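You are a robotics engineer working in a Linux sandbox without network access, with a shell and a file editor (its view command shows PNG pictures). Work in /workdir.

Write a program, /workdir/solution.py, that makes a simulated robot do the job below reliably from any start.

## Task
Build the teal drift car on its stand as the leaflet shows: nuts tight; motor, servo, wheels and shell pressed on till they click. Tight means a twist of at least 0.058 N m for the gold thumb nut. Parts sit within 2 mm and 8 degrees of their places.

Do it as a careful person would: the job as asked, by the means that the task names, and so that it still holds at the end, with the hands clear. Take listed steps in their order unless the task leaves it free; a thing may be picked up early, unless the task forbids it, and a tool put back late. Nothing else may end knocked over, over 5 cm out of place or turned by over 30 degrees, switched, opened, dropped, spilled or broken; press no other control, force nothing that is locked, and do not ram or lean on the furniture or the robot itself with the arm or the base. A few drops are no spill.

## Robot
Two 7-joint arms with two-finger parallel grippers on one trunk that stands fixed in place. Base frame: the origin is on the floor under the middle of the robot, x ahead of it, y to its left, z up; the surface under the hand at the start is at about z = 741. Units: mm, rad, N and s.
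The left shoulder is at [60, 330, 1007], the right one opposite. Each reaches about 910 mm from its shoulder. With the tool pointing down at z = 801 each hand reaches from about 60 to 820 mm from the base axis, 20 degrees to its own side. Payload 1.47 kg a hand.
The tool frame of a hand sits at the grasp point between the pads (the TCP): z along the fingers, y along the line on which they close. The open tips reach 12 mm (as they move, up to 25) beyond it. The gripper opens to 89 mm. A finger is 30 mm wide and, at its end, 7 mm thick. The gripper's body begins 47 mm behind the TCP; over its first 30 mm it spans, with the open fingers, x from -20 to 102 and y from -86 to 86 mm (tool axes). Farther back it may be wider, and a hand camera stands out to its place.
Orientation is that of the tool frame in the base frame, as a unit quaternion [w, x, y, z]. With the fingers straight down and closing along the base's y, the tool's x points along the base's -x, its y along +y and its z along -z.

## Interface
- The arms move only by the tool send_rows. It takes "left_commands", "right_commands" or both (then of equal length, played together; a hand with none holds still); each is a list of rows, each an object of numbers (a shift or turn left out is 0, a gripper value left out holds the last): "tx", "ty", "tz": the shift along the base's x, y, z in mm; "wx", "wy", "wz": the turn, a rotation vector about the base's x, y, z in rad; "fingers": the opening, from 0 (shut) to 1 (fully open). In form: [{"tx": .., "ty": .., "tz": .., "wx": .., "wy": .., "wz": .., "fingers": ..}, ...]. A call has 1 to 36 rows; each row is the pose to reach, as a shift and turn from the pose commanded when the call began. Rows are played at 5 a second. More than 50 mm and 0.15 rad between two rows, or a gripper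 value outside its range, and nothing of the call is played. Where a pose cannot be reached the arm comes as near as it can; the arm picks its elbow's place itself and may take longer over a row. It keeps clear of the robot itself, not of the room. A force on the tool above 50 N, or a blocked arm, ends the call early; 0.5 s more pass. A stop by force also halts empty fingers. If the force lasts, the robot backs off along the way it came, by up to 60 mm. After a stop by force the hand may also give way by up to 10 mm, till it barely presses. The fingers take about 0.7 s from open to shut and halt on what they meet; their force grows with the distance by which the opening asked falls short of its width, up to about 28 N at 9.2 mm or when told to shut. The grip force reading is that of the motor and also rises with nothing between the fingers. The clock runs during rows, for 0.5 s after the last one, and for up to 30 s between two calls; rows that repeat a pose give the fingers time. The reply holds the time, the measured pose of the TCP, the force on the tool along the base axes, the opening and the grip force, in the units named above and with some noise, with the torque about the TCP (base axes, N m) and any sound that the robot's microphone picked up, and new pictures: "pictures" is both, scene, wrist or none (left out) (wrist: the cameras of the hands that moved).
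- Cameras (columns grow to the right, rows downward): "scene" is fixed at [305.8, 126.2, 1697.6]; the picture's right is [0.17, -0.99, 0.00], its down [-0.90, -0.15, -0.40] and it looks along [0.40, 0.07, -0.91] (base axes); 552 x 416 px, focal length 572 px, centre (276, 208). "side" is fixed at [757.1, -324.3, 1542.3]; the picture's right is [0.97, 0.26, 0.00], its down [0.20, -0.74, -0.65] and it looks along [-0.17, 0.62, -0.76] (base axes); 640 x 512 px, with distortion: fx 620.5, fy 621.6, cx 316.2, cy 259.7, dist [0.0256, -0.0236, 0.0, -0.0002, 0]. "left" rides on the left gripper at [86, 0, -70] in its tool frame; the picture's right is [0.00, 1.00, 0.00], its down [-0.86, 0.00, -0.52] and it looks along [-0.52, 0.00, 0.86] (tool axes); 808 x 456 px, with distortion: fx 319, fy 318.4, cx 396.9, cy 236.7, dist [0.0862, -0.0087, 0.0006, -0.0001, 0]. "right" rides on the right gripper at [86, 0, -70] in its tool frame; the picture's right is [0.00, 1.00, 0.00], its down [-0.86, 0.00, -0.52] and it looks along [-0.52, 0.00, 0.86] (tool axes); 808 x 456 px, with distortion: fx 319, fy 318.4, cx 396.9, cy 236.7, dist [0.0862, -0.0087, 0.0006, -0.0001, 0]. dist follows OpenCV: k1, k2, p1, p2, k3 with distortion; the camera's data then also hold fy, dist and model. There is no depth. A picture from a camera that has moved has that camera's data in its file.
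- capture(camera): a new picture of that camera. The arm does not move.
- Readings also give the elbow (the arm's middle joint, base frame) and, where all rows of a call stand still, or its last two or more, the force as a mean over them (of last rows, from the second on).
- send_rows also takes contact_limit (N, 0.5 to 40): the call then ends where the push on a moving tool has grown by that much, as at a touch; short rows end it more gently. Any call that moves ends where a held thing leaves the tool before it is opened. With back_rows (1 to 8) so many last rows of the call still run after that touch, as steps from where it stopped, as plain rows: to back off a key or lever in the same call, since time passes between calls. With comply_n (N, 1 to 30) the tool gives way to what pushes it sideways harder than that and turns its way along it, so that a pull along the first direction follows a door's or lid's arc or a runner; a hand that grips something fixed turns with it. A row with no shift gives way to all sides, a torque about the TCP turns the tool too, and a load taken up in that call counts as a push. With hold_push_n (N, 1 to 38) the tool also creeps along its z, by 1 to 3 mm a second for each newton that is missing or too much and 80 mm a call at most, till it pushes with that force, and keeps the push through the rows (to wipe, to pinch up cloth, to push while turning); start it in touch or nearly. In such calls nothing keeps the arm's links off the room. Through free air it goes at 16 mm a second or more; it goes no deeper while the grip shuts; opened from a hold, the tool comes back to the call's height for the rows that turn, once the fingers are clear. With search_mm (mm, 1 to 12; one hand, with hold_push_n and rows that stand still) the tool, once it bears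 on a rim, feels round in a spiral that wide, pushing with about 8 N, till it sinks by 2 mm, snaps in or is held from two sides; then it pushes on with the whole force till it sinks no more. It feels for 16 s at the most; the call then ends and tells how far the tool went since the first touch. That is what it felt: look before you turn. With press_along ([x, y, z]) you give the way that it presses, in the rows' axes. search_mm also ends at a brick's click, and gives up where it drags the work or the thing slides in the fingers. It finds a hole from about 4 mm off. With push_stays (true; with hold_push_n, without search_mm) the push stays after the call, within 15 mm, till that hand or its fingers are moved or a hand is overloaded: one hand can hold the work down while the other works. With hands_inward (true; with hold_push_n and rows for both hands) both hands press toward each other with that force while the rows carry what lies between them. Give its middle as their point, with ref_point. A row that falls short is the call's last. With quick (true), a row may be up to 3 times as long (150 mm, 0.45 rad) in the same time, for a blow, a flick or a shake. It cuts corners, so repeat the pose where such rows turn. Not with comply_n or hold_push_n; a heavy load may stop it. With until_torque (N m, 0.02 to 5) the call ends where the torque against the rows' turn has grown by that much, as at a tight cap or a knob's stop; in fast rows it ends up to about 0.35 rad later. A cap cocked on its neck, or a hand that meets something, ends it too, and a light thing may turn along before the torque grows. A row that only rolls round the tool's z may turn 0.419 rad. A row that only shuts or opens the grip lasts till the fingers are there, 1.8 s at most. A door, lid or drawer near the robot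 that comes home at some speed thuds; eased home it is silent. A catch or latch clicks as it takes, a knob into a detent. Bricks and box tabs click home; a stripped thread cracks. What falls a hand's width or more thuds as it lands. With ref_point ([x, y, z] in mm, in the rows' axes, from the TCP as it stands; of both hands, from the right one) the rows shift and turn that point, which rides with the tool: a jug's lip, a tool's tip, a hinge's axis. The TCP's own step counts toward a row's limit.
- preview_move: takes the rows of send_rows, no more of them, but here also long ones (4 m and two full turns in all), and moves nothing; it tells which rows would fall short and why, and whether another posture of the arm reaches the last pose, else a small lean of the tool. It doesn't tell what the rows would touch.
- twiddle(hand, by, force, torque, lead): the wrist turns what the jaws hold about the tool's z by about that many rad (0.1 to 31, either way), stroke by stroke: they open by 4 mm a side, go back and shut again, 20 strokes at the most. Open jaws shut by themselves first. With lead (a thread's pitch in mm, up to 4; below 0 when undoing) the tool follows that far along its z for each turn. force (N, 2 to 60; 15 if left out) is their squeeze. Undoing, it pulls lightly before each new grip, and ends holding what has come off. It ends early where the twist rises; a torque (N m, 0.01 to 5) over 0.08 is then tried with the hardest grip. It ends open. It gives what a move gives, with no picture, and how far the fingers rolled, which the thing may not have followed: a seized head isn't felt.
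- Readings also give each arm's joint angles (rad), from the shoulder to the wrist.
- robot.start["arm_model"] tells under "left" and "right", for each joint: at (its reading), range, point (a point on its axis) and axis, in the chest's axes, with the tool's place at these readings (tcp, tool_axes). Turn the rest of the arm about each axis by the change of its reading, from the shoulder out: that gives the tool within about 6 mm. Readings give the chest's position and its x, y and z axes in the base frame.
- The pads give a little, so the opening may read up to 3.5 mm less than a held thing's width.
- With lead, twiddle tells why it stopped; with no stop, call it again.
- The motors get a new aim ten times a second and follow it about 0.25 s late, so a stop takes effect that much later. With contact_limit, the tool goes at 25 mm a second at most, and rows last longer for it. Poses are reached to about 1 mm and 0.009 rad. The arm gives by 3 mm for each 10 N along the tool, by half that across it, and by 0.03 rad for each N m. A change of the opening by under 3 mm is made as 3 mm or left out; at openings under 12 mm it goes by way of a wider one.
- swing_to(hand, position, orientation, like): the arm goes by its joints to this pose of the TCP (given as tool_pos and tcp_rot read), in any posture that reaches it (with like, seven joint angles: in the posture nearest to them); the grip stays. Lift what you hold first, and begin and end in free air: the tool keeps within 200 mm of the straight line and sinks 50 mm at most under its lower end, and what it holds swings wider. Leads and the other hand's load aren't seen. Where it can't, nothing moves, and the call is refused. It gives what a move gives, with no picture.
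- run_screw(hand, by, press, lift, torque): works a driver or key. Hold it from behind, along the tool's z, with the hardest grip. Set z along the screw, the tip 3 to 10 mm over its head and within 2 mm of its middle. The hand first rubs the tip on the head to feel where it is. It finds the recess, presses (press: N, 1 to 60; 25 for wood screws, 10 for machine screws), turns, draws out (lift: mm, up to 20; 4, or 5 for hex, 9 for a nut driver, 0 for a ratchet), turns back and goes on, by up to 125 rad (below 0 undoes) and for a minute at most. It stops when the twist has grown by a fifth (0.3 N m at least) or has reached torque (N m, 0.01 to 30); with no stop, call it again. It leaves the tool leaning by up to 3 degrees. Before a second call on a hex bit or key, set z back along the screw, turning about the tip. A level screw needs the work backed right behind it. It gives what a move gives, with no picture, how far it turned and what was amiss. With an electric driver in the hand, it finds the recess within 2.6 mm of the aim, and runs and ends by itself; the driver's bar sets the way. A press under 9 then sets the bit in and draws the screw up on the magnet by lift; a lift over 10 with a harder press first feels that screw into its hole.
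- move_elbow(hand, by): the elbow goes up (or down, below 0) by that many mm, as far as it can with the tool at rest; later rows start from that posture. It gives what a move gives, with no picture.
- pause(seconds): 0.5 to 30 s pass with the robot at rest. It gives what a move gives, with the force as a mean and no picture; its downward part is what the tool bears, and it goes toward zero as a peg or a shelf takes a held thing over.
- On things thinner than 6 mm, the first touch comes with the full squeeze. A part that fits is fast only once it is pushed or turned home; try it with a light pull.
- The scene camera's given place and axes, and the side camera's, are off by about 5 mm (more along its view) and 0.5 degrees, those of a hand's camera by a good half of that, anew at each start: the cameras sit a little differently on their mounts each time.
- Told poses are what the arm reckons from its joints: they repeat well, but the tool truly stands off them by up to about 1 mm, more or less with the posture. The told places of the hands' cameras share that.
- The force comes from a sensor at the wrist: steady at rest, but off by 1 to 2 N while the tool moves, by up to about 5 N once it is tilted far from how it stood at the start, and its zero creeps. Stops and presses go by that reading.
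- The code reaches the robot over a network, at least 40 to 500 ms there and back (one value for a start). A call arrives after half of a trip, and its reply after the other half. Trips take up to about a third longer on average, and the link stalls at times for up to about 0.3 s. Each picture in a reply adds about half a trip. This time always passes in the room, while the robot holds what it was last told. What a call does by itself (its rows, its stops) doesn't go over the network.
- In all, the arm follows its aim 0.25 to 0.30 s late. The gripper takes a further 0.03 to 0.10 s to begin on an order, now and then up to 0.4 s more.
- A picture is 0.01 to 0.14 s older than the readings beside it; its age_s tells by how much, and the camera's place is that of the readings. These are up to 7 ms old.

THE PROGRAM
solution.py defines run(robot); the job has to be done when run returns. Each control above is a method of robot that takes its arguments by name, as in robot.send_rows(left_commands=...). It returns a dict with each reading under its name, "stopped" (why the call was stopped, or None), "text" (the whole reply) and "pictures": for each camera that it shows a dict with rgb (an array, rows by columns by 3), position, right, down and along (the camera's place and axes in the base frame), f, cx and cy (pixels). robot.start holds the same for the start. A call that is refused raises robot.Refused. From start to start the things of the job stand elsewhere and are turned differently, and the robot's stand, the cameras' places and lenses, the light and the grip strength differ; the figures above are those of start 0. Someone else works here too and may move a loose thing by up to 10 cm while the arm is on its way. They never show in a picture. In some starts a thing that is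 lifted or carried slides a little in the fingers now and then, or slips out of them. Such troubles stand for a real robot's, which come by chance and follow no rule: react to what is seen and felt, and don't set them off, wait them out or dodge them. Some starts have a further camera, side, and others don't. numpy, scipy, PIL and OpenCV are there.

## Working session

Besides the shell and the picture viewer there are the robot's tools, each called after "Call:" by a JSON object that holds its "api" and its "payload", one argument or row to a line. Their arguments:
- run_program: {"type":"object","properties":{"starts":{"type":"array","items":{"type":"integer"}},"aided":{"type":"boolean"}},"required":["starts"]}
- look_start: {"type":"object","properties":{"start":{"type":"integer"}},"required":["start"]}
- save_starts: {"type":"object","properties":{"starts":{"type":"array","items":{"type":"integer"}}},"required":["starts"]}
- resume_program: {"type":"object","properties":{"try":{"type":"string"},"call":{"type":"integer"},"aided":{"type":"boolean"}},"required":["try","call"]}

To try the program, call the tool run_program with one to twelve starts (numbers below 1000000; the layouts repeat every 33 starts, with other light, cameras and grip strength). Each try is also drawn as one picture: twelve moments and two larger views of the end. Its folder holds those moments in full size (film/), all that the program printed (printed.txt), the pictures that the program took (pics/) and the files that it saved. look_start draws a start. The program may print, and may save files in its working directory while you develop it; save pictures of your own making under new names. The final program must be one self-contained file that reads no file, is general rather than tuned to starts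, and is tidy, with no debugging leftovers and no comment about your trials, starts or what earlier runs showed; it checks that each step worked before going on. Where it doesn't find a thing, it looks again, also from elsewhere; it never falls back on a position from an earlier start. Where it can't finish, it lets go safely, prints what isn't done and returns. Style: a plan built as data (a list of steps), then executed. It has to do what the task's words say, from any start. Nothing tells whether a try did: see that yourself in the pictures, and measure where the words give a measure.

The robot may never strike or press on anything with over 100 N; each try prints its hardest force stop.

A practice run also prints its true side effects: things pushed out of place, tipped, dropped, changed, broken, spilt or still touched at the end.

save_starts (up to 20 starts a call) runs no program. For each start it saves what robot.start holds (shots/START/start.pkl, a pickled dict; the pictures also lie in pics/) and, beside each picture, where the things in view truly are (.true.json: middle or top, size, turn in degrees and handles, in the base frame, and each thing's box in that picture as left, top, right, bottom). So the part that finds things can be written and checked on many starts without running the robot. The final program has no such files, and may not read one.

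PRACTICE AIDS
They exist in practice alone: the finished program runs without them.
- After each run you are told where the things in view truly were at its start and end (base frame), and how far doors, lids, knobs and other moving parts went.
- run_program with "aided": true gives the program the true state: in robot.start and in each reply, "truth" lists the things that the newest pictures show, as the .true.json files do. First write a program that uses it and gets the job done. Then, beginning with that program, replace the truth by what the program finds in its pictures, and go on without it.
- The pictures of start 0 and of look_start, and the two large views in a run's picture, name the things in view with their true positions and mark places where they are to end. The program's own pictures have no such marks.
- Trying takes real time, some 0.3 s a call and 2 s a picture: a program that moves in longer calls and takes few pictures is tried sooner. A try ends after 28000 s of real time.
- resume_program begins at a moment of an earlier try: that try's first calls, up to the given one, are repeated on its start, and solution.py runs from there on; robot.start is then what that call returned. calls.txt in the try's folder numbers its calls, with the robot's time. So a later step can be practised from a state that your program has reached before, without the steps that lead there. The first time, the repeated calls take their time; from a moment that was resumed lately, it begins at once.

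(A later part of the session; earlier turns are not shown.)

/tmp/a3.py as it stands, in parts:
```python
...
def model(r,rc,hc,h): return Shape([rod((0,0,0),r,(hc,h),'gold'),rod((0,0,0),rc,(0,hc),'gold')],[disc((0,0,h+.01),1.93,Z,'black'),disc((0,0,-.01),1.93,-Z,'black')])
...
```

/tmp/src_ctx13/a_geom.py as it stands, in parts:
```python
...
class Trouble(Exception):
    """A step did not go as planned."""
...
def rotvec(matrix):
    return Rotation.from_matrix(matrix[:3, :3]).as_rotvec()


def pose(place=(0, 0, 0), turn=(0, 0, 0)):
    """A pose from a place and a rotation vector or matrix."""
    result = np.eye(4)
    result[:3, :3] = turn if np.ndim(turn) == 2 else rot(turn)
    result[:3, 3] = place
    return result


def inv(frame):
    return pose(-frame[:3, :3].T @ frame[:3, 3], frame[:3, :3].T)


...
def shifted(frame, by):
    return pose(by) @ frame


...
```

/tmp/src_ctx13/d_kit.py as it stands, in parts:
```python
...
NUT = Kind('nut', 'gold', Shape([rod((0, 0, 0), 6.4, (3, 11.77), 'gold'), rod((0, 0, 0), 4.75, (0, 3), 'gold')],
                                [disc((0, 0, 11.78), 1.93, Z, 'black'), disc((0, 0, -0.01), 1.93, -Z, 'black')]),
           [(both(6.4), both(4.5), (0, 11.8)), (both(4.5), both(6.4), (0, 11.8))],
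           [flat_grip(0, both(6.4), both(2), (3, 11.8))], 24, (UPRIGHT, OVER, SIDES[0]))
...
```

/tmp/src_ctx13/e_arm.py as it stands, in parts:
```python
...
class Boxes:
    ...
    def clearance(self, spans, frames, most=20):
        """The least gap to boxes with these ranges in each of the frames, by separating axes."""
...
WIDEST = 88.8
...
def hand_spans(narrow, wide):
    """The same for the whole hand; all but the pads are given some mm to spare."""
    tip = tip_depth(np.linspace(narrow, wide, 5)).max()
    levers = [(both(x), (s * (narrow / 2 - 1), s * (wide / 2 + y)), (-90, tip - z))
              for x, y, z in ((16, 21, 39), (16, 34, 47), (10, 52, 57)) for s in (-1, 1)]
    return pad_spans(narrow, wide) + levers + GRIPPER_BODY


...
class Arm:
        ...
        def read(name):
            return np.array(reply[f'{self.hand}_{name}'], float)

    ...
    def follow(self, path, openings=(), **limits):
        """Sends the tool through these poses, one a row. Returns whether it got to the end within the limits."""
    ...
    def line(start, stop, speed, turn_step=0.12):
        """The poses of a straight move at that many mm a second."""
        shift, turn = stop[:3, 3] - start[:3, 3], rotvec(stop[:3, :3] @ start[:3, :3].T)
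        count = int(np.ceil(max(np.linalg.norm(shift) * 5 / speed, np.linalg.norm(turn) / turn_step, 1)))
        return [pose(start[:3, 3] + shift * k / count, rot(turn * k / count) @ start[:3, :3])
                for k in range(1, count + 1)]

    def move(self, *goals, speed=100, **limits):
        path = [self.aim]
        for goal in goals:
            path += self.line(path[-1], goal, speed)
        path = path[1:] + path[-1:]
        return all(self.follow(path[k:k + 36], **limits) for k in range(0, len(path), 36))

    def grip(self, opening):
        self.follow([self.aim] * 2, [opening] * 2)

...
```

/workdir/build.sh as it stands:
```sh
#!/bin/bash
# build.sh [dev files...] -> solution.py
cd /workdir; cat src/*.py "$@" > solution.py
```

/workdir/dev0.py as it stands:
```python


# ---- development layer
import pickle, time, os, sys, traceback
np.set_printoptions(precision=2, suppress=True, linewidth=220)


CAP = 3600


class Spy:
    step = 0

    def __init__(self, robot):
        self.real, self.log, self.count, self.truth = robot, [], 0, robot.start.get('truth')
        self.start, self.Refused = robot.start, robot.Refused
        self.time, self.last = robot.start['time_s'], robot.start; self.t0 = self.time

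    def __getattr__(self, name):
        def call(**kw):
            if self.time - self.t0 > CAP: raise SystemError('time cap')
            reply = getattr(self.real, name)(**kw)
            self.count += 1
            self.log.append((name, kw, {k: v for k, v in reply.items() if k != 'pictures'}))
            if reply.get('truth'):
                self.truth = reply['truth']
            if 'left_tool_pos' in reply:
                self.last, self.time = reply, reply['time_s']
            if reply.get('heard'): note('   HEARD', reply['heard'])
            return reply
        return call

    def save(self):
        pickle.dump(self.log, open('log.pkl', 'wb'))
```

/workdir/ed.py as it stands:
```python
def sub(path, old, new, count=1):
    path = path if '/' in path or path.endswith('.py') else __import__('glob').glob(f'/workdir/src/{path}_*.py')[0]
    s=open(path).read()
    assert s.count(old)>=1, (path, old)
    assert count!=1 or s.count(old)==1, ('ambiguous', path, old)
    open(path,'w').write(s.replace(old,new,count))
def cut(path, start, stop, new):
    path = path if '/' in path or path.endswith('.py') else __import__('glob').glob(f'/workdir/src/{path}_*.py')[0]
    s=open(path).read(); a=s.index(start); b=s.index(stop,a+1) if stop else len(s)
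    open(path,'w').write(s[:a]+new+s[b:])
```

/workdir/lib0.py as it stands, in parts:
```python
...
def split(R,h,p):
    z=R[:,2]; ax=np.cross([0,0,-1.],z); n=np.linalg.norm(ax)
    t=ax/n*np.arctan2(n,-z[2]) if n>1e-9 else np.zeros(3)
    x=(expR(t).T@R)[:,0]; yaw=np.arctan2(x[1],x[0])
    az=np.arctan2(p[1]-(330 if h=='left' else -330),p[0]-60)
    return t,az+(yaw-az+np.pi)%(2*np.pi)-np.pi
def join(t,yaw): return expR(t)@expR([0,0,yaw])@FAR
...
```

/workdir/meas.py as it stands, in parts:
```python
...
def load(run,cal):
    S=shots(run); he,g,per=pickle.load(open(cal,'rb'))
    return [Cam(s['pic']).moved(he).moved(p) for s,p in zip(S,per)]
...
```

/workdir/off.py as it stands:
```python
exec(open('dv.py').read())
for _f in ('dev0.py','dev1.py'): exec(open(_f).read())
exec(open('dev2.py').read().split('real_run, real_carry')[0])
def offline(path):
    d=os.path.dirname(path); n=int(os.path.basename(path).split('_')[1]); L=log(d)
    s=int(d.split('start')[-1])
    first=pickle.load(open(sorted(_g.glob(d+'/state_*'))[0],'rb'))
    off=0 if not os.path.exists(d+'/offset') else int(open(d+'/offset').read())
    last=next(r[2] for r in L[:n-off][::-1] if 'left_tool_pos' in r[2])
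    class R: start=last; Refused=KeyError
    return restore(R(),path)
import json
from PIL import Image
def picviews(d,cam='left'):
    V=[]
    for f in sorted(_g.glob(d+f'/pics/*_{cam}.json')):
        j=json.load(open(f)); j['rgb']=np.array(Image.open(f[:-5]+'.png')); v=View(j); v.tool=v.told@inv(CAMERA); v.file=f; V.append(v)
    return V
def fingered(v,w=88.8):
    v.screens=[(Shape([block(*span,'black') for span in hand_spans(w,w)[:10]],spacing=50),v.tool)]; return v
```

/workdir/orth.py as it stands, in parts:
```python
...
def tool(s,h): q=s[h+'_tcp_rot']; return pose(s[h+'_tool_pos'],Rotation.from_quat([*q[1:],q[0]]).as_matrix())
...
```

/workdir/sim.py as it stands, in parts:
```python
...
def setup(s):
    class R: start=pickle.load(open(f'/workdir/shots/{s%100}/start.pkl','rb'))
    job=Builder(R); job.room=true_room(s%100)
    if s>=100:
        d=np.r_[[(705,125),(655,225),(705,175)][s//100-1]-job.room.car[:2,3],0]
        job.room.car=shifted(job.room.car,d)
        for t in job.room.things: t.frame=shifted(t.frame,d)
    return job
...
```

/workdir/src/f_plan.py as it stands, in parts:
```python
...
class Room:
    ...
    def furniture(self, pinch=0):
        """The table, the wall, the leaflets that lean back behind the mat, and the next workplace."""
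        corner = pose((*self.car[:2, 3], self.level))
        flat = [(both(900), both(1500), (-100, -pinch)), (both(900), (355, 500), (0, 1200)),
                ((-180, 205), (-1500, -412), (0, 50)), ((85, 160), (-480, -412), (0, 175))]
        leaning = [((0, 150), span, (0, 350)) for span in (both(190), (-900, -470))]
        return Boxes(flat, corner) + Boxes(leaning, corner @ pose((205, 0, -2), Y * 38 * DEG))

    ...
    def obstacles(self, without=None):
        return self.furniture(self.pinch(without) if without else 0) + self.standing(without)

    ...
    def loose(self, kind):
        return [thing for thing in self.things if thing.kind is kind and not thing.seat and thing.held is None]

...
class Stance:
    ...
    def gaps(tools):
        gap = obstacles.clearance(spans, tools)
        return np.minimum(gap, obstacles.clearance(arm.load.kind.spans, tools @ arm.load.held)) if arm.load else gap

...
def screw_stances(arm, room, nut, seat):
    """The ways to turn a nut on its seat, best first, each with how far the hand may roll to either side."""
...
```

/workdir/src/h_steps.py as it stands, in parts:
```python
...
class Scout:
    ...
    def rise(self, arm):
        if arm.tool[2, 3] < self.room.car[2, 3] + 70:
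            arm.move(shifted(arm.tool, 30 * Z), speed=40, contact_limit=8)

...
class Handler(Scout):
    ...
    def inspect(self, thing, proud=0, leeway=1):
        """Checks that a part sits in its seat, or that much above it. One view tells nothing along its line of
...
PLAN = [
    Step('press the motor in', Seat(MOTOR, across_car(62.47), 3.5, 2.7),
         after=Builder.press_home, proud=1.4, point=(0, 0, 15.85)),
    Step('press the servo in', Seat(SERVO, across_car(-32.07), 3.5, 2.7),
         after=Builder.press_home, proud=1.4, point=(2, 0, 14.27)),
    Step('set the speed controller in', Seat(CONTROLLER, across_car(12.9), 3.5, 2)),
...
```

```bash
cd /workdir && python - <<'EOF'
import pickle,glob,numpy as np
L=pickle.load(open('runs/044_start226/log.pkl','rb'))
for i in range(277,288):
    n,kw,r=L[i]
    print(i+1,n,{k:(v if not isinstance(v,list) else (len(v),{a:round(b,2) for a,b in v[-1].items()} if isinstance(v[-1],dict) else np.round(v,1))) for k,v in kw.items()})
    print('    ',' | '.join(l for l in r['text'].split('\n') if not l.startswith(('right','chest','left_joint','left_elbow'))))
EOF
```

```text
278 send_rows {'left_commands': (7, {'tx': 0.19, 'ty': 0.28, 'tz': 0.53, 'wx': -0.0, 'wy': 0.01, 'wz': 2.8})}
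     time_s: 487.9 | left_tool_pos: [636.6, 126.5, 839.7] | left_tcp_rot: [0.003, 0.978, -0.21, 0.001] | left_wrist_force: [0.5, -0.1, 0.5] | left_ft_torque: [0.03, 0.07, -0.01] | left_gripper_width: 19.6 | left_grip_force: 0.0 | left joints allow a turn about the tool's z of: [3.491, -3.665]
279 twiddle {'hand': 'left', 'by': 2.8, 'torque': 0.085, 'lead': 0.7}
     time_s: 495.7 | left_tool_pos: [635.9, 125.8, 838.8] | left_tcp_rot: [0.002, 0.04, 0.999, -0.004] | left_wrist_force: [0.5, -0.1, 0.4] | left_mean force: [0.53, -0.05, 0.48] | left_ft_torque: [0.02, 0.06, -0.01] | left_gripper_width: 19.9 | left_grip_force: 0.1 | fingers rolled: 2.793 | strokes: 2
280 send_rows {'left_commands': (7, {'tx': 0.39, 'ty': 0.08, 'tz': 0.73, 'wx': -0.0, 'wy': 0.01, 'wz': 2.8})}
     time_s: 497.7 | left_tool_pos: [636.5, 126.1, 840.2] | left_tcp_rot: [0.004, 0.978, -0.207, 0.0] | left_wrist_force: [0.5, 0.0, 0.4] | left_ft_torque: [0.01, 0.05, -0.01] | left_gripper_width: 19.9 | left_grip_force: 0.1 | left joints allow a turn about the tool's z of: [3.491, -3.491]
281 twiddle {'hand': 'left', 'by': 2.8, 'torque': 0.085, 'lead': 0.7}
     time_s: 505.7 | left_tool_pos: [636.3, 126.1, 839.8] | left_tcp_rot: [-0.002, 0.042, 0.999, -0.002] | left_wrist_force: [0.4, 0.2, 0.6] | left_mean force: [0.38, 0.05, 0.51] | left_ft_torque: [-0.02, 0.06, -0.02] | left_gripper_width: 19.9 | left_grip_force: 0.2 | fingers rolled: 2.793 | strokes: 2
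282 send_rows {'left_commands': (8, {'tx': -0.01, 'ty': -0.22, 'tz': -0.27, 'wx': 0.01, 'wy': 0.01, 'wz': 2.8})}
     time_s: 508.6 | left_tool_pos: [636.3, 125.6, 838.3] | left_tcp_rot: [0.0, 0.978, -0.209, -0.002] | left_wrist_force: [0.5, -0.3, 0.4] | left_ft_torque: [0.05, 0.06, 0.0] | left_gripper_width: 19.9 | left_grip_force: 0.1 | left joints allow a turn about the tool's z of: [3.491, -3.491]
283 twiddle {'hand': 'left', 'by': 2.8, 'torque': 0.085, 'lead': 0.7}
     time_s: 532.4 | left_tool_pos: [635.7, 125.6, 838.5] | left_tcp_rot: [0.001, 0.371, 0.928, 0.003] | left_wrist_force: [0.4, -0.2, 0.5] | left_ft_torque: [0.02, 0.08, -0.01] | left_gripper_width: 12.8 | left_grip_force: 28.1 | the left forearm leant on something, up to 16 N | stops so far: 1 | stopped: the arm was blocked (hand on something outside); the commanded pose is now the measured one | fingers rolled: 2.566 | strokes: 5
284 send_rows {'left_commands': (8, {'tx': 0.59, 'ty': 0.28, 'tz': 1.03, 'wx': 0.0, 'wy': 0.01, 'wz': -2.8})}
     time_s: 533.4 | left_tool_pos: [633.2, 122.3, 840.1] | left_tcp_rot: [-0.002, 0.417, 0.909, 0.016] | left_wrist_force: [0.6, 4.0, 0.8] | left_ft_torque: [0.17, 0.03, 0.02] | left_gripper_width: 13.2 | left_grip_force: 28.0 | left hand out of reach, approached as far as the arm can: row 1 (row 1: joint 7 at its end (1 is at the shoulder); short by 0.0 mm and 0.209 rad) | left joints allow a turn about the tool's z of: [0.0, -6.283] | the left forearm leant on something, up to 112 N | stops so far: 2 | stopped in row 1 (left hand): the arm was blocked (hand on something outside); the commanded pose is now the measured one
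285 send_rows {'left_commands': (5, {'tx': 0.0, 'ty': 0.0, 'tz': 30.0, 'wx': 0.0, 'wy': 0.0, 'wz': 0.0}), 'contact_limit': 8}
     time_s: 535.4 | left_tool_pos: [632.7, 122.3, 870.1] | left_tcp_rot: [-0.002, 0.417, 0.909, 0.015] | left_wrist_force: [0.4, -0.1, -0.5] | left_ft_torque: [0.03, 0.06, -0.01] | left_gripper_width: 12.8 | left_grip_force: 26.9 | left joints allow a turn about the tool's z of: [0.0, -6.283] | the left forearm leant on something, up to 24 N | stops so far: 2
286 send_rows {'left_commands': (2, {'tx': 0.0, 'ty': 0.0, 'tz': 0.0, 'wx': 0.0, 'wy': 0.0, 'wz': 0.0, 'fingers': 1.0})}
     time_s: 537.0 | left_tool_pos: [632.9, 122.2, 870.1] | left_tcp_rot: [-0.002, 0.417, 0.909, 0.014] | left_wrist_force: [0.5, 0.0, 0.7] | left_mean force: [0.41, -0.01, 0.35] | left_ft_torque: [0.02, 0.05, -0.01] | left_gripper_width: 88.8 | left_grip_force: 0.1 | left joints allow a turn about the tool's z of: [0.0, -6.283] | stops so far: 2
287 swing_to {'hand': 'left', 'position': (3, array([478.2, 265. , 935.9])), 'orientation': (4, array([0. , 1. , 0. , 0.2])), 'like': (7, array([ 0.2, -0.4,  0. ,  2.7, -0.2,  0.4,  0.3]))}
     time_s: 541.5 | left_tool_pos: [478.5, 264.9, 935.6] | left_tcp_rot: [-0.001, 0.975, -0.001, 0.223] | left_wrist_force: [0.4, 0.1, 0.1] | left_ft_torque: [-0.01, 0.04, -0.02] | left_gripper_width: 88.8 | left_grip_force: 0.0 | stops so far: 2
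288 swing_to {'hand': 'left', 'position': (3, array([478.2, 265. , 910.9])), 'orientation': (4, array([0. , 1. , 0. , 0.2])), 'like': (7, array([ 0.2, -0.3,  0. ,  2.7, -0.2,  0.3,  0.4]))}
     time_s: 542.4 | left_tool_pos: [478.3, 265.5, 909.8] | left_tcp_rot: [-0.001, 0.975, -0.001, 0.222] | left_wrist_force: [0.3, 0.5, 0.2] | left_ft_torque: [-0.05, 0.04, -0.03] | left_gripper_width: 88.8 | left_grip_force: 0.0 | stops so far: 2
```

```bash
cd /workdir && python - <<'EOF'
import pickle,glob,re,numpy as np
from collections import Counter
rows=[]
for f in sorted(glob.glob('runs/0[234]*/log.pkl')):
    L=pickle.load(open(f,'rb'))
    for i,(n,kw,r) in enumerate(L):
        if n=='twiddle':
            t=r['text']; m=re.search(r'fingers rolled[^:]*: *([-\d.]+)\s+strokes: *(\d+)',t)
            st=(r.get('stopped') or '')
            rows.append((f.split('/')[1],i+1,round(kw['by'],1),float(m[1]),int(m[2]),st[:60],r['left_gripper_width']))
print(len(rows))
print(Counter((x[4],x[5]) for x in rows).most_common())
for x in rows:
    if x[4]>3 or (x[4]==3 and not x[5]): print(x)
EOF
```

```text
2713
[((1, ''), 1716), ((2, ''), 627), ((0, 'the jaws are shut, and hold nothing'), 175), ((2, 'the twist at the wrist rose to the torque asked for'), 141), ((3, 'the twist at the wrist rose to the torque asked for'), 41), ((4, 'the twist at the wrist rose to the torque asked for'), 7), ((4, ''), 3), ((3, ''), 1), ((5, ''), 1), ((5, 'the arm was blocked (hand on something outside); the command'), 1)]
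('022_start11', 269, 2.8, 1.623, 4, 'the twist at the wrist rose to the torque asked for', 19.8)
('022_start6', 252, 2.8, 1.623, 4, 'the twist at the wrist rose to the torque asked for', 19.9)
('022_start7', 242, 2.8, 1.833, 4, 'the twist at the wrist rose to the torque asked for', 20.9)
('023_start14', 270, 2.8, 1.815, 4, 'the twist at the wrist rose to the torque asked for', 20.0)
('030_start147', 281, 2.8, 1.606, 4, 'the twist at the wrist rose to the torque asked for', 20.0)
('040_start198', 279, 2.8, 1.833, 4, 'the twist at the wrist rose to the torque asked for', 20.8)
('040_start204', 250, 2.8, 1.484, 4, 'the twist at the wrist rose to the torque asked for', 20.0)
('044_start225', 230, 2.8, 2.793, 4, '', 19.5)
('044_start225', 232, 2.8, 2.793, 3, '', 19.5)
('044_start225', 240, 2.8, 2.793, 4, '', 20.1)
('044_start225', 242, 2.8, 2.793, 5, '', 19.5)
('044_start225', 244, 2.8, 2.793, 4, '', 19.5)
('044_start226', 283, 2.8, 2.566, 5, 'the arm was blocked (hand on something outside); the command', 12.8)
```

```bash
cd /workdir && python - <<'EOF'
import pickle,glob,numpy as np
for s,a,b in (('044_start226',254,286),('044_start225',224,252)):
  L=pickle.load(open(f'runs/{s}/log.pkl','rb'))
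  print(s)
  for i in range(a,b):
    n,kw,r=L[i]
    if 'left_tool_pos' in r: print(i+1,n[:7],r['time_s'],r['left_joint angles'],r['left_elbow'],r['left_gripper_width'],r['left_tcp_rot'], r.get('strokes'))
print(L[0][2].keys())
EOF
grep -l 'leant' runs/*/printed.txt; python - <<'EOF'
import pickle,glob,re
for f in sorted(glob.glob('/workdir/runs/*/log.pkl')):
    L=pickle.load(open(f,'rb'))
    for i,(n,kw,r) in enumerate(L):
        for l in r.get('text','').split('\n'):
            if 'leant' in l or 'touch' in l and 'stopped' not in l: print(f.split('/')[3],i+1,n,l[:120])
EOF
```

```text
044_start226
255 swing_t 383.7 [0.298, 0.565, 0.054, 1.539, -0.035, 1.037, -1.47] [250.8, 267.7, 1226.0] 21.1 [0.001, -0.609, 0.793, -0.001] None
257 send_ro 386.0 [0.298, 0.604, 0.054, 1.574, -0.038, 0.962, -1.459] [260.1, 265.9, 1218.1] 21.1 [0.001, -0.613, 0.79, -0.001] None
258 send_ro 387.4 [0.511, 0.616, -0.216, 1.571, 0.154, 0.97, -0.173] [250.1, 237.0, 1216.9] 21.1 [0.001, 0.978, -0.209, 0.001] None
259 twiddle 395.2 [-0.019, 0.654, 0.457, 1.569, -0.325, 0.993, -2.69] [276.0, 311.1, 1211.2] 19.6 [0.001, 0.041, 0.999, -0.001] 2
260 send_ro 397.6 [0.367, 0.604, -0.035, 1.573, 0.03, 0.962, -0.099] [256.2, 257.0, 1218.0] 19.6 [0.002, 0.978, -0.21, 0.001] None
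261 twiddle 405.9 [-0.089, 0.677, 0.552, 1.566, -0.396, 1.011, -2.646] [280.1, 322.1, 1207.0] 19.6 [0.001, 0.04, 0.999, -0.002] 2
262 send_ro 408.0 [0.3, 0.604, 0.047, 1.578, -0.028, 0.958, -0.063] [258.8, 265.9, 1219.0] 19.6 [0.002, 0.978, -0.207, 0.001] None
263 twiddle 415.9 [-0.098, 0.686, 0.567, 1.56, -0.412, 1.014, -2.637] [282.0, 324.0, 1205.9] 19.6 [0.001, 0.04, 0.999, -0.001] 2
264 send_ro 417.8 [0.29, 0.604, 0.061, 1.576, -0.038, 0.962, -0.056] [260.1, 267.2, 1218.9] 19.6 [0.002, 0.978, -0.208, 0.001] None
265 twiddle 425.7 [-0.11, 0.689, 0.581, 1.56, -0.419, 1.016, -2.632] [282.0, 325.0, 1205.0] 19.6 [0.001, 0.04, 0.999, -0.002] 2
266 send_ro 427.8 [0.279, 0.604, 0.073, 1.576, -0.045, 0.962, -0.056] [260.0, 267.8, 1218.0] 19.6 [0.002, 0.978, -0.21, 0.0] None
267 twiddle 435.7 [-0.119, 0.693, 0.592, 1.56, -0.428, 1.019, -2.632] [283.1, 326.9, 1205.2] 19.6 [0.001, 0.041, 0.999, -0.003] 2
268 send_ro 438.1 [0.272, 0.604, 0.082, 1.578, -0.051, 0.956, -0.051] [261.1, 269.1, 1218.1] 19.6 [0.002, 0.978, -0.209, 0.002] None
269 twiddle 445.9 [-0.122, 0.695, 0.597, 1.562, -0.435, 1.019, -2.623] [283.0, 327.0, 1204.0] 19.6 [0.001, 0.04, 0.999, -0.001] 2
270 send_ro 448.1 [0.272, 0.609, 0.086, 1.567, -0.061, 0.97, -0.044] [262.0, 268.9, 1217.0] 19.6 [-0.001, 0.978, -0.209, -0.002] None
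271 twiddle 455.9 [-0.127, 0.695, 0.604, 1.564, -0.44, 1.021, -2.623] [282.9, 328.0, 1203.9] 19.6 [0.001, 0.041, 0.999, 0.0] 2
272 send_ro 458.2 [0.264, 0.607, 0.094, 1.573, -0.059, 0.962, -0.045] [262.1, 270.0, 1218.1] 19.6 [0.003, 0.978, -0.208, 0.001] None
273 twiddle 465.8 [-0.126, 0.7, 0.606, 1.555, -0.442, 1.028, -2.613] [284.1, 328.0, 1202.8] 19.9 [-0.001, 0.038, 0.999, 0.0] 2
274 send_ro 467.8 [0.265, 0.611, 0.096, 1.564, -0.066, 0.974, -0.044] [262.1, 270.2, 1216.9] 19.9 [0.0, 0.978, -0.21, -0.003] None
275 twiddle 475.7 [-0.126, 0.705, 0.609, 1.546, -0.445, 1.037, -2.623] [285.0, 328.0, 1201.9] 19.6 [-0.002, 0.042, 0.999, 0.0] 2
276 send_ro 477.9 [0.262, 0.606, 0.098, 1.574, -0.065, 0.962, -0.038] [261.0, 271.1, 1218.1] 19.6 [0.002, 0.978, -0.207, 0.0] None
277 twiddle 485.7 [-0.131, 0.7, 0.613, 1.559, -0.445, 1.025, -2.615] [284.0, 329.0, 1202.7] 19.6 [0.001, 0.038, 0.999, -0.002] 2
278 send_ro 487.9 [0.257, 0.606, 0.101, 1.576, -0.065, 0.962, -0.045] [262.1, 272.0, 1218.0] 19.6 [0.003, 0.978, -0.21, 0.001] None
279 twiddle 495.7 [-0.14, 0.698, 0.618, 1.567, -0.443, 1.014, -2.62] [283.0, 331.0, 1204.0] 19.9 [0.002, 0.04, 0.999, -0.004] 2
280 send_ro 497.7 [0.255, 0.607, 0.103, 1.571, -0.063, 0.965, -0.042] [262.0, 272.0, 1218.2] 19.9 [0.004, 0.978, -0.207, 0.0] None
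281 twiddle 505.7 [-0.133, 0.703, 0.616, 1.552, -0.447, 1.033, -2.621] [284.0, 329.1, 1202.9] 19.9 [-0.002, 0.042, 0.999, -0.002] 2
282 send_ro 508.6 [0.258, 0.613, 0.103, 1.567, -0.072, 0.97, -0.037] [263.1, 271.0, 1217.0] 19.9 [0.0, 0.978, -0.209, -0.002] None
283 twiddle 532.4 [-0.408, 0.944, 1.084, 1.524, -0.874, 1.213, -3.081] [309.1, 387.1, 1159.0] 12.8 [0.001, 0.371, 0.928, 0.003] 5
284 send_ro 533.4 [-0.482, 1.164, 1.36, 1.499, -1.171, 1.424, -3.061] [325.9, 411.0, 1113.1] 13.2 [-0.002, 0.417, 0.909, 0.016] None
285 send_ro 535.4 [-0.49, 1.182, 1.452, 1.47, -1.196, 1.517, -3.06] [326.2, 413.1, 1111.9] 12.8 [-0.002, 0.417, 0.909, 0.015] None
286 send_ro 537.0 [-0.49, 1.182, 1.452, 1.47, -1.194, 1.517, -3.06] [326.2, 413.1, 1111.9] 88.8 [-0.002, 0.417, 0.909, 0.014] None
044_start225
225 send_ro 367.5 [0.325, 0.607, 0.017, 1.571, -0.009, 0.96, 0.182] [259.1, 262.1, 1218.1] 19.5 [0.002, 0.997, -0.081, 0.002] None
226 twiddle 376.0 [-0.073, 0.679, 0.534, 1.557, -0.394, 1.014, -2.391] [280.0, 319.0, 1206.9] 19.5 [0.002, -0.087, 0.996, 0.003] 2
227 send_ro 378.1 [0.319, 0.607, 0.028, 1.571, -0.023, 0.962, 0.187] [259.0, 263.0, 1218.0] 19.5 [-0.002, 0.996, -0.085, 0.002] None
228 twiddle 386.2 [-0.08, 0.681, 0.545, 1.559, -0.401, 1.012, -2.393] [281.1, 320.0, 1206.0] 19.5 [0.003, -0.084, 0.996, 0.002] 2
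229 send_ro 388.5 [0.309, 0.607, 0.037, 1.571, -0.023, 0.962, 0.185] [260.0, 263.8, 1217.8] 19.5 [0.002, 0.996, -0.084, 0.001] None
230 twiddle 407.0 [0.052, 0.642, 0.365, 1.56, -0.26, 0.99, -1.431] [272.9, 300.1, 1211.8] 19.5 [0.0, -0.571, 0.821, 0.001] 4
231 send_ro 408.8 [0.309, 0.604, 0.042, 1.578, -0.035, 0.955, 0.199] [259.0, 264.3, 1218.0] 19.5 [-0.001, 0.997, -0.082, 0.004] None
232 twiddle 425.5 [0.049, 0.641, 0.37, 1.564, -0.264, 0.986, -1.421] [273.0, 301.0, 1213.2] 19.5 [0.001, -0.574, 0.819, 0.0] 3
233 send_ro 427.4 [0.305, 0.611, 0.045, 1.562, -0.04, 0.969, 0.202] [261.0, 264.1, 1217.1] 19.5 [-0.003, 0.997, -0.082, 0.001] None
234 twiddle 435.8 [-0.094, 0.684, 0.564, 1.56, -0.417, 1.014, -2.382] [281.0, 323.0, 1206.1] 19.5 [0.003, -0.085, 0.996, 0.003] 2
235 send_ro 438.3 [0.3, 0.607, 0.052, 1.569, -0.038, 0.963, 0.197] [259.8, 264.9, 1218.1] 19.5 [-0.001, 0.996, -0.084, 0.002] None
236 twiddle 446.3 [-0.096, 0.684, 0.565, 1.56, -0.417, 1.014, -2.377] [281.1, 322.9, 1206.0] 19.5 [0.003, -0.088, 0.996, 0.001] 2
237 send_ro 448.4 [0.295, 0.607, 0.056, 1.569, -0.037, 0.965, 0.194] [260.0, 266.2, 1218.0] 19.5 [0.001, 0.996, -0.085, 0.0] None
238 twiddle 456.5 [-0.099, 0.688, 0.569, 1.557, -0.417, 1.018, -2.386] [281.8, 323.8, 1205.1] 20.1 [0.002, -0.084, 0.996, 0.001] 2
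239 send_ro 458.9 [0.295, 0.609, 0.056, 1.569, -0.04, 0.962, 0.199] [260.8, 265.9, 1216.8] 20.1 [0.0, 0.997, -0.083, 0.002] None
240 twiddle 476.4 [0.038, 0.642, 0.382, 1.566, -0.267, 0.984, -1.414] [274.2, 302.0, 1213.0] 20.1 [-0.001, -0.576, 0.817, -0.002] 4
241 send_ro 478.2 [0.29, 0.609, 0.061, 1.569, -0.038, 0.965, 0.19] [261.0, 266.8, 1216.8] 20.1 [0.002, 0.996, -0.086, 0.0] None
242 twiddle 503.3 [0.127, 0.627, 0.267, 1.564, -0.183, 0.979, -0.827] [269.0, 288.9, 1215.1] 19.5 [0.002, 0.803, -0.596, 0.0] 5
243 send_ro 504.6 [0.293, 0.606, 0.061, 1.574, -0.042, 0.958, 0.204] [260.0, 266.2, 1218.0] 19.5 [0.0, 0.997, -0.082, 0.003] None
244 twiddle 522.9 [0.042, 0.649, 0.384, 1.553, -0.274, 0.998, -1.415] [275.0, 301.0, 1211.1] 19.5 [-0.001, -0.574, 0.819, 0.003] 4
245 send_ro 524.6 [0.295, 0.606, 0.059, 1.574, -0.052, 0.962, 0.201] [260.1, 265.9, 1218.1] 19.5 [-0.004, 0.996, -0.086, 0.002] None
246 twiddle 539.4 [0.084, 0.628, 0.325, 1.573, -0.229, 0.972, -1.105] [270.9, 296.0, 1215.0] 20.1 [0.001, -0.703, 0.711, -0.003] 3
247 send_ro 540.9 [0.291, 0.611, 0.063, 1.564, -0.045, 0.97, 0.201] [260.9, 266.1, 1216.9] 20.1 [-0.001, 0.996, -0.084, -0.001] None
248 twiddle 552.0 [0.271, 0.613, 0.089, 1.564, -0.065, 0.969, 0.073] [261.8, 269.0, 1216.9] 20.1 [-0.001, 0.988, -0.154, 0.0] 2
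249 send_ro 554.0 [0.269, 0.569, 0.093, 1.529, -0.059, 1.047, 0.068] [253.0, 272.0, 1226.1] 20.1 [-0.001, 0.988, -0.154, 0.0] None
251 send_ro 558.7 [0.269, 0.569, 0.093, 1.529, -0.059, 1.047, 0.068] [253.0, 272.0, 1226.1] 24.8 [-0.001, 0.988, -0.154, 0.0] None
252 swing_t 562.0 [0.319, 0.173, 0.063, 2.175, -0.016, 0.794, -1.963] [155.9, 295.0, 1287.0] 24.8 [0.001, -0.383, 0.924, 0.0] None
dict_keys(['stopped', 'text', 'taken'])
023_start36 59 send_rows the left forearm leant on something, up to 34 N
023_start36 138 send_rows the left forearm leant on something, up to 31 N
027_start36 649 send_rows the left forearm leant on something, up to 39 N
027_start57 253 send_rows the left forearm leant on something, up to 22 N
027_start57 312 send_rows the left forearm leant on something, up to 29 N
027_start57 552 send_rows the left forearm leant on something, up to 112 N
027_start57 553 swing_to the left forearm leant on something, up to 42 N
027_start57 554 swing_to the left forearm leant on something, up to 13 N
027_start57 642 send_rows the left forearm leant on something, up to 28 N
044_start226 283 twiddle the left forearm leant on something, up to 16 N
044_start226 284 send_rows the left forearm leant on something, up to 112 N
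044_start226 285 send_rows the left forearm leant on something, up to 24 N
```

```bash
cd /workdir && cat > t_tw.py <<'EOF'
import pickle,glob,re,numpy as np,sys
from scipy.spatial.transform import Rotation as Ro
rows=[]
for f in sorted(glob.glob(sys.argv[1]+'/log.pkl')):
    L=pickle.load(open(f,'rb')); prev=None
    for i,(n,kw,r) in enumerate(L):
        if n=='twiddle' and prev:
            t=r['text']; m=re.search(r'fingers rolled[^:]*: *([-\d.]+)\s+strokes: *(\d+)',t)
            q=lambda r:Ro.from_quat(np.roll(r['left_tcp_rot'],-1))
            net=(q(prev).inv()*q(r)).as_rotvec()[2]; dj=prev['left_joint angles'][6]-r['left_joint angles'][6]
            net+=2*np.pi*round((dj-net)/2/np.pi)
            rows.append((f.split('/')[1],i+1,round(kw['by'],1),float(m[1]),int(m[2]),round(net,2),prev['left_joint angles'][6],r['left_joint angles'][6],r['left_joint angles'][2],round(r['time_s']-prev['time_s']),(r.get('stopped') or '')[:12]))
        if 'left_tool_pos' in r: prev=r
if __name__=='__main__':
  print(len(rows))
  for x in rows:
    if x[4] and (x[5]>x[2]+0.06 or x[5]<-0.05): print(*x)
  print('tight')
  T=[x for x in rows if x[-1].startswith('the twist')]
  for x in T[-70:]: print(*x[:-1])
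  print('max swivel',sorted(x[8] for x in rows)[-10:], 'min j7',sorted(x[7] for x in rows)[:10])
EOF
python t_tw.py 'runs/0[234]*'
```

```text
2713
044_start226 283 2.8 2.566 5 3.48 -0.037 -3.081 1.084 24 the arm was 
tight
035_start197 349 1.0 0.681 2 0.27 0.805 0.553 -0.012 13
035_start197 351 1.0 0.035 2 0.11 0.806 0.703 -0.042 11
035_start203 291 2.8 1.501 3 0.63 0.819 0.234 0.016 15
035_start203 293 2.8 0.035 2 0.1 0.815 0.723 -0.082 11
035_start203 415 1.0 0.785 2 0.11 0.707 0.604 -0.052 14
035_start203 417 1.0 0.017 2 0.14 0.703 0.569 -0.047 12
035_start221 310 2.8 1.606 3 1.72 -0.038 -1.614 0.417 14
035_start221 312 2.8 0.017 2 0.17 -0.047 -0.201 0.138 11
035_start221 416 1.0 0.785 2 0.1 0.801 0.709 -0.042 13
035_start221 418 1.0 0.017 2 0.12 0.796 0.691 -0.04 11
040_start198 279 2.8 1.833 4 2.05 1.82 -0.079 0.115 23
040_start198 281 2.8 0.017 2 0.15 1.827 1.689 -0.229 11
040_start198 387 1.0 0.017 2 0.32 0.712 0.421 -0.005 12
040_start198 389 1.0 0.279 2 0.31 0.719 0.433 -0.009 12
040_start199 285 2.8 1.606 3 1.81 0.934 -0.738 0.257 14
040_start199 287 2.8 0.017 2 0.15 0.927 0.787 -0.045 12
040_start199 391 1.0 0.663 2 0.34 0.796 0.48 0.003 14
040_start199 393 1.0 0.017 2 0.16 0.794 0.651 -0.033 12
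040_start200 243 2.8 1.117 3 1.52 0.119 -1.286 0.333 13
040_start200 245 2.8 0.035 2 0.14 0.113 -0.021 0.086 11
040_start200 352 1.0 0.017 2 0.2 0.712 0.538 -0.028 11
040_start200 354 1.0 0.035 2 0.12 0.721 0.611 -0.044 12
040_start201 258 2.8 1.623 3 0.58 -0.054 -0.586 0.215 15
040_start201 260 2.8 0.017 2 0.12 -0.052 -0.161 0.131 11
040_start201 364 1.0 0.785 2 0.36 0.798 0.469 0.007 14
040_start201 366 1.0 0.017 2 0.17 0.798 0.646 -0.031 11
040_start204 250 2.8 1.484 4 1.52 0.688 -0.717 0.25 21
040_start204 252 2.8 0.017 2 0.1 0.681 0.583 -0.007 11
040_start204 357 1.0 0.681 2 0.44 0.805 0.398 0.019 13
040_start204 359 1.0 0.017 2 0.11 0.799 0.702 -0.044 11
040_start205 237 2.8 1.588 3 1.71 1.182 -0.391 0.19 15
040_start205 239 2.8 0.035 2 0.18 1.18 1.016 -0.087 12
040_start205 343 1.0 0.768 2 0.34 0.801 0.49 -0.002 14
040_start205 345 1.0 0.017 2 0.15 0.808 0.67 -0.04 11
040_start207 249 2.8 1.484 3 1.55 1.669 0.236 0.073 14
040_start207 251 2.8 0.017 2 0.11 1.663 1.564 -0.187 11
040_start207 355 1.0 0.785 2 0.43 0.791 0.401 0.016 14
040_start207 357 1.0 0.017 2 0.17 0.792 0.644 -0.033 11
040_start212 247 2.8 1.623 3 0.58 -0.031 -0.567 0.208 14
040_start212 249 2.8 0.017 2 0.13 -0.037 -0.152 0.127 11
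040_start212 355 1.0 0.559 2 0.12 0.791 0.686 -0.038 13
040_start212 357 1.0 0.14 2 0.33 0.798 0.497 -0.002 11
044_start224 248 2.8 1.606 3 0.75 2.625 1.934 -0.246 15
044_start224 250 2.8 0.035 2 0.22 2.634 2.435 -0.347 11
044_start224 355 1.0 0.785 2 0.12 0.803 0.696 -0.042 14
044_start224 357 1.0 0.017 2 0.1 0.792 0.709 -0.045 11
044_start225 246 2.8 1.222 3 1.41 0.201 -1.105 0.325 15
044_start225 248 2.8 0.035 2 0.14 0.201 0.073 0.089 11
044_start225 355 1.0 0.035 2 0.11 0.798 0.696 -0.04 11
044_start225 357 1.0 0.035 2 0.12 0.801 0.693 -0.04 11
044_start227 289 2.8 1.641 3 0.61 2.63 2.07 -0.274 14
044_start227 291 2.8 0.035 2 0.17 2.635 2.482 -0.358 12
044_start227 397 1.0 0.035 2 0.15 0.803 0.667 -0.037 12
044_start227 399 1.0 0.035 2 0.12 0.798 0.691 -0.042 12
044_start228 287 2.8 1.588 3 1.69 2.395 0.834 -0.035 14
044_start228 289 2.8 0.017 2 0.15 2.386 2.248 -0.312 12
044_start228 395 1.0 0.14 2 0.19 0.796 0.621 -0.024 12
044_start228 397 1.0 0.017 2 0.12 0.798 0.684 -0.04 12
044_start229 247 2.8 1.501 3 0.53 1.576 1.086 -0.11 15
044_start229 249 2.8 0.017 2 0.13 1.573 1.449 -0.182 11
044_start229 354 1.0 0.681 2 0.25 0.724 0.483 -0.014 13
044_start229 356 1.0 0.035 2 0.12 0.724 0.62 -0.045 11
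044_start230 241 2.8 1.501 3 0.53 -0.044 -0.529 0.204 14
044_start230 243 2.8 0.035 2 0.14 -0.047 -0.182 0.134 12
044_start230 347 1.0 0.681 2 0.32 0.808 0.513 -0.003 13
044_start230 349 1.0 0.035 2 0.17 0.801 0.644 -0.03 12
044_start231 271 2.8 1.501 3 0.58 1.091 0.552 -0.016 14
044_start231 273 2.8 0.035 2 0.13 1.096 0.972 -0.098 11
044_start231 471 1.0 0.681 2 0.27 0.728 0.475 -0.016 13
044_start231 473 1.0 0.035 2 0.12 0.724 0.616 -0.045 11
max swivel [0.616, 0.616, 0.616, 0.618, 0.618, 0.618, 0.618, 0.62, 0.62, 1.084] min j7 [-3.081, -2.704, -2.704, -2.7, -2.697, -2.695, -2.695, -2.69, -2.665, -2.658]
```

```bash
cd /workdir && python - <<'EOF'
from ed import sub
sub('e','''        self.raw_force, self.stopped = read('wrist_force'), reply.get('stopped')
''','''        self.raw_force, self.squeeze, self.stopped = read('wrist_force'), read('grip_force'), reply.get('stopped')
''')
sub('e','''    def swing(self, goal, joints):''','''    def release(self):
        """Lets go of whatever the fingers have caught that is not their load."""
        if not self.load and self.squeeze > 3 and self.width > 1:
            self.grip(self.width + 8)

    def swing(self, goal, joints):''')
sub('e','''        self.aim, self.opening = self.tool, self.width
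        return 'rose to the torque' in (self.stopped or '')
''','''        self.aim, self.opening, stopped = self.tool, self.width, self.stopped or ''
        self.release()
        return 'rose to the torque' in stopped
''')
sub('h','''    def rise(self, arm):
''','''    def rise(self, arm):
        arm.release()
''')
sub('h','''            arm.grip(min(arm.width + 10, WIDEST))
            raise Trouble('something is between''','''            arm.release()
            raise Trouble('something is between''')
sub('h','''            arm.follow(arm.line(arm.aim, goal @ pose(turn=Z * low), 100, 0.4))
''','''            overrun = rotvec(inv(goal) @ arm.aim)[2] > high + 0.2
            for roll in (0, low) if overrun else (low,):
                arm.follow(arm.line(arm.aim, goal @ pose(turn=Z * roll), 100, 0.4))
''')
sub('h','''            if borne == 2:
                break
        arm.move(shifted(arm.aim, 35 * Z), speed=40)
        if borne < 2:
''','''            if borne == 2 or arm.width < NUT.grips[0].width:
                break
        arm.move(shifted(arm.aim, 35 * Z), speed=40)
        if borne < 2:
            self.inspect(thing, step.proud / 2, 2)
''')
sub('f','''    """The ways to turn a nut on its seat, best first, each with how far the hand may roll to either side."""
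''','''    """The ways to turn a nut on its seat, best first, each with how far the hand may roll to either side.

    A stroke may overrun its end as the nut comes tight, so the wrist keeps much of its range in hand there.
    """
''')
sub('f','''        wrist = stance.joints[6] + rolls * np.sign(arm.model.axes[6] @ arm.model.tool[:3, 2])
        blocked = ((obstacles.clearance(hand_spans(grip.width, opening), tools) < 0.5) | (abs(rolls) > 1.45)
                   | (abs(wrist) > arm.model.limits[6, 1] - 0.15))
''','''        wound = stance.joints[6] * np.sign(arm.model.axes[6] @ arm.model.tool[:3, 2]) + rolls
        blocked = ((obstacles.clearance(hand_spans(grip.width, opening), tools) < 0.5) | (abs(rolls) > 1.45)
                   | (wound < 0.3 - arm.model.limits[6, 1]) | (wound > arm.model.limits[6, 1] - 1.6))
''')
EOF
./build.sh dev0.py dev1.py dev2.py; cat > t_sc.py <<'EOF'
import sys
exec(open('sim.py').read().split("if __name__")[0])
for s in (1,0,5,12,101,201):
    job=setup(s); room=job.room; out=[]
    for st in PLAN[:8]:
        th=room.loose(st.seat.kind)[0]; th.frame=room.car@st.seat.frame; th.seat=st.seat
        if th.kind is NUT:
            o=screw_stances(job.left,room,th,st.seat)
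            out.append([(round(a.cost,1),round(l,1),round(h,1),a.joints[[2,6]].round(2).tolist()) for a,l,h in o[:2]])
    print(s,room.car[:2,3],str(out).replace('np.float64',''),job.left.model.limits[6])
EOF
python t_sc.py; python - <<'EOF'
import pickle,glob
import numpy as np
# grip force with no load at the end of calls
m=[]
for f in glob.glob('/workdir/runs/04*/log.pkl'):
  for n,kw,r in pickle.load(open(f,'rb')):
    if n=='twiddle': m.append((r['left_grip_force'],r['left_gripper_width']))
print(sorted(m)[-5:], sorted(x for x in m if x[1]>1)[-5:], sorted(x[1] for x in m if x[1]>1)[:5])
EOF
```

```text
1 [655. 125.] [[((0.7), (-1.4), (1.4), [0.0, 0.87]), ((0.7), (-1.4), (1.4), [0.0, 0.08])], [((0.7), (-0.5), (0.5), [0.0, 0.32]), ((0.7), (-0.7), (0.2), [0.0, 0.06])]] [-3.05  3.05]
0 [656. 175.] [[((0.7), (-1.4), (1.4), [0.0, 0.79]), ((0.7), (-1.4), (1.4), [0.0, 0.0])], [((0.7), (-0.5), (0.5), [0.0, 0.24]), ((0.7), (-0.7), (0.2), [0.0, -0.02])]] [-3.05  3.05]
5 [706. 175.] [[((0.7), (-1.4), (1.4), [0.0, 0.77]), ((0.7), (-1.4), (1.4), [0.0, -0.02])], [((0.7), (-0.5), (0.5), [0.0, 0.23]), ((0.7), (-0.7), (0.2), [0.0, -0.04])]] [-3.05  3.05]
12 [705. 225.] [[((0.7), (-1.4), (1.4), [0.0, 0.69]), ((0.7), (-1.4), (1.4), [0.0, 0.17])], [((0.7), (-0.5), (0.5), [0.0, 0.15]), ((0.7), (-0.7), (0.2), [0.0, -0.11])]] [-3.05  3.05]
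101 [705. 125.] [[((0.7), (-1.4), (1.4), [0.0, 0.84]), ((0.7), (-1.4), (1.4), [0.0, 0.05])], [((0.9), (-0.5), (0.5), [0.0, 0.3]), ((0.9), (-0.2), (0.7), [0.0, 0.56])]] [-3.05  3.05]
201 [655. 225.] [[((0.7), (-1.4), (1.4), [0.0, 0.7]), ((0.7), (-1.4), (1.4), [0.0, 0.18])], [((0.7), (-0.5), (0.5), [0.0, 0.17]), ((0.7), (-0.7), (0.2), [0.0, -0.09])]] [-3.05  3.05]
[(23.3, 0.0), (23.3, 0.0), (23.4, 0.0), (23.5, 0.0), (28.1, 12.8)] [(0.3, 19.5), (0.3, 19.6), (0.3, 19.9), (0.5, 19.5), (28.1, 12.8)] [12.8, 19.5, 19.5, 19.5, 19.5]
```

```bash
cd /workdir && cat > t_gap.py <<'EOF'
import sys
exec(open('sim.py').read().split("if __name__")[0])
res=[]
for f in sorted(_g.glob(sys.argv[1]+'/log.pkl')):
    s=int(f.split('start')[-1].split('/')[0]); job=setup(s%33); F=job.room.furniture()
    L=pickle.load(open(f,'rb')); R=[(i+1,n,r) for i,(n,kw,r) in enumerate(L) if 'left_tool_pos' in r]
    for arm in job.arms:
        J=np.array([r[arm.hand+'_joint angles'] for _,_,r in R]); g=arm.model.gaps(J,F).min(1)
        for k,(i,n,r) in enumerate(R):
            if 'leant' in r['text'] and arm.hand=='left': print('  LEANT',f.split('/')[1],i,n,round(g[k],1),J[k])
        k=g.argmin(); res.append((round(g[k],1),f.split('/')[1],arm.hand,R[k][0],R[k][1],round(abs(J[:,6]).max(),2)))
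for r in sorted(res)[:14]: print(*r)
EOF
python t_gap.py 'runs/02[37]*' | head -12; echo; python t_gap.py 'runs/0[34]*'
```

```text
  LEANT 023_start36 59 send_rows 10.9 [-0.07  0.69  0.06  1.45  0.3   0.99 -1.65]
  LEANT 023_start36 138 send_rows 10.0 [-0.12  0.64  0.21  1.66  0.56  0.64  1.7 ]
  LEANT 027_start36 649 send_rows 2.6 [ 0.81 -0.17 -0.6   2.61 -0.59  0.32  0.6 ]
  LEANT 027_start57 253 send_rows -0.9 [ 1.02 -0.15 -0.81  2.56 -0.53  0.36  0.48]
  LEANT 027_start57 312 send_rows 3.6 [ 0.98 -0.15 -0.75  2.56 -0.53  0.35  0.51]
  LEANT 027_start57 552 send_rows -2.6 [ 0.96 -0.16 -0.77  2.59 -0.6   0.33  0.55]
  LEANT 027_start57 553 swing_to -1.7 [ 0.89 -0.17 -0.69  2.6  -0.57  0.34  0.55]
  LEANT 027_start57 554 swing_to 30.2 [-0.08 -0.1   0.4   2.07  0.04  1.16  0.3 ]
  LEANT 027_start57 642 send_rows 4.1 [ 0.96 -0.15 -0.73  2.56 -0.55  0.35  0.53]
-2.6 027_start57 left 552 send_rows 2.93
2.6 027_start36 left 649 send_rows 2.85
7.8 023_start43 left 2 swing_to 2.88

  LEANT 044_start226 283 twiddle -5.2 [-0.41  0.94  1.08  1.52 -0.87  1.21 -3.08]
  LEANT 044_start226 284 send_rows -9.0 [-0.48  1.16  1.36  1.5  -1.17  1.42 -3.06]
  LEANT 044_start226 285 send_rows -9.7 [-0.49  1.18  1.45  1.47 -1.2   1.52 -3.06]
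-9.7 044_start226 left 285 send_rows 3.08
6.1 035_start196 left 2 swing_to 2.86
6.9 032_start191 left 2 swing_to 2.83
7.0 044_start231 left 2 swing_to 2.78
7.1 030_start133 left 2 swing_to 2.83
7.1 032_start183 left 2 swing_to 2.81
7.2 044_start225 left 2 swing_to 2.83
7.3 035_start197 left 2 swing_to 2.86
7.4 040_start207 left 2 swing_to 2.83
7.4 044_start224 left 2 swing_to 2.84
7.4 044_start230 left 2 swing_to 2.83
7.7 040_start199 left 2 swing_to 2.87
7.8 044_start227 left 2 swing_to 2.84
8.3 036_start36 left 2 swing_to 2.85
```

```bash
cd /workdir && sed -i 's/k=g.argmin(); res/g[:2]=99; k=g.argmin(); res/' t_gap.py && python t_gap.py 'runs/0[34]*' | tail -14; ./build.sh dev0.py dev1.py dev2.py
```

```text
-9.7 044_start226 left 285 send_rows 3.08
15.7 030_start133 left 56 swing_to 2.83
15.7 032_start191 left 151 swing_to 2.83
15.9 044_start224 left 148 swing_to 2.84
16.4 044_start227 left 54 send_rows 2.84
16.5 032_start186 left 561 swing_to 2.75
16.9 030_start147 left 120 swing_to 2.96
17.2 032_start181 left 19 send_rows 2.68
17.2 040_start200 left 148 send_rows 2.7
17.5 035_start193 left 22 send_rows 2.9
18.1 040_start201 left 122 swing_to 2.79
18.2 030_start151 left 346 swing_to 2.73
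18.4 043_start217 left 61 swing_to 2.86
18.4 043_start283 left 60 swing_to 2.61
```

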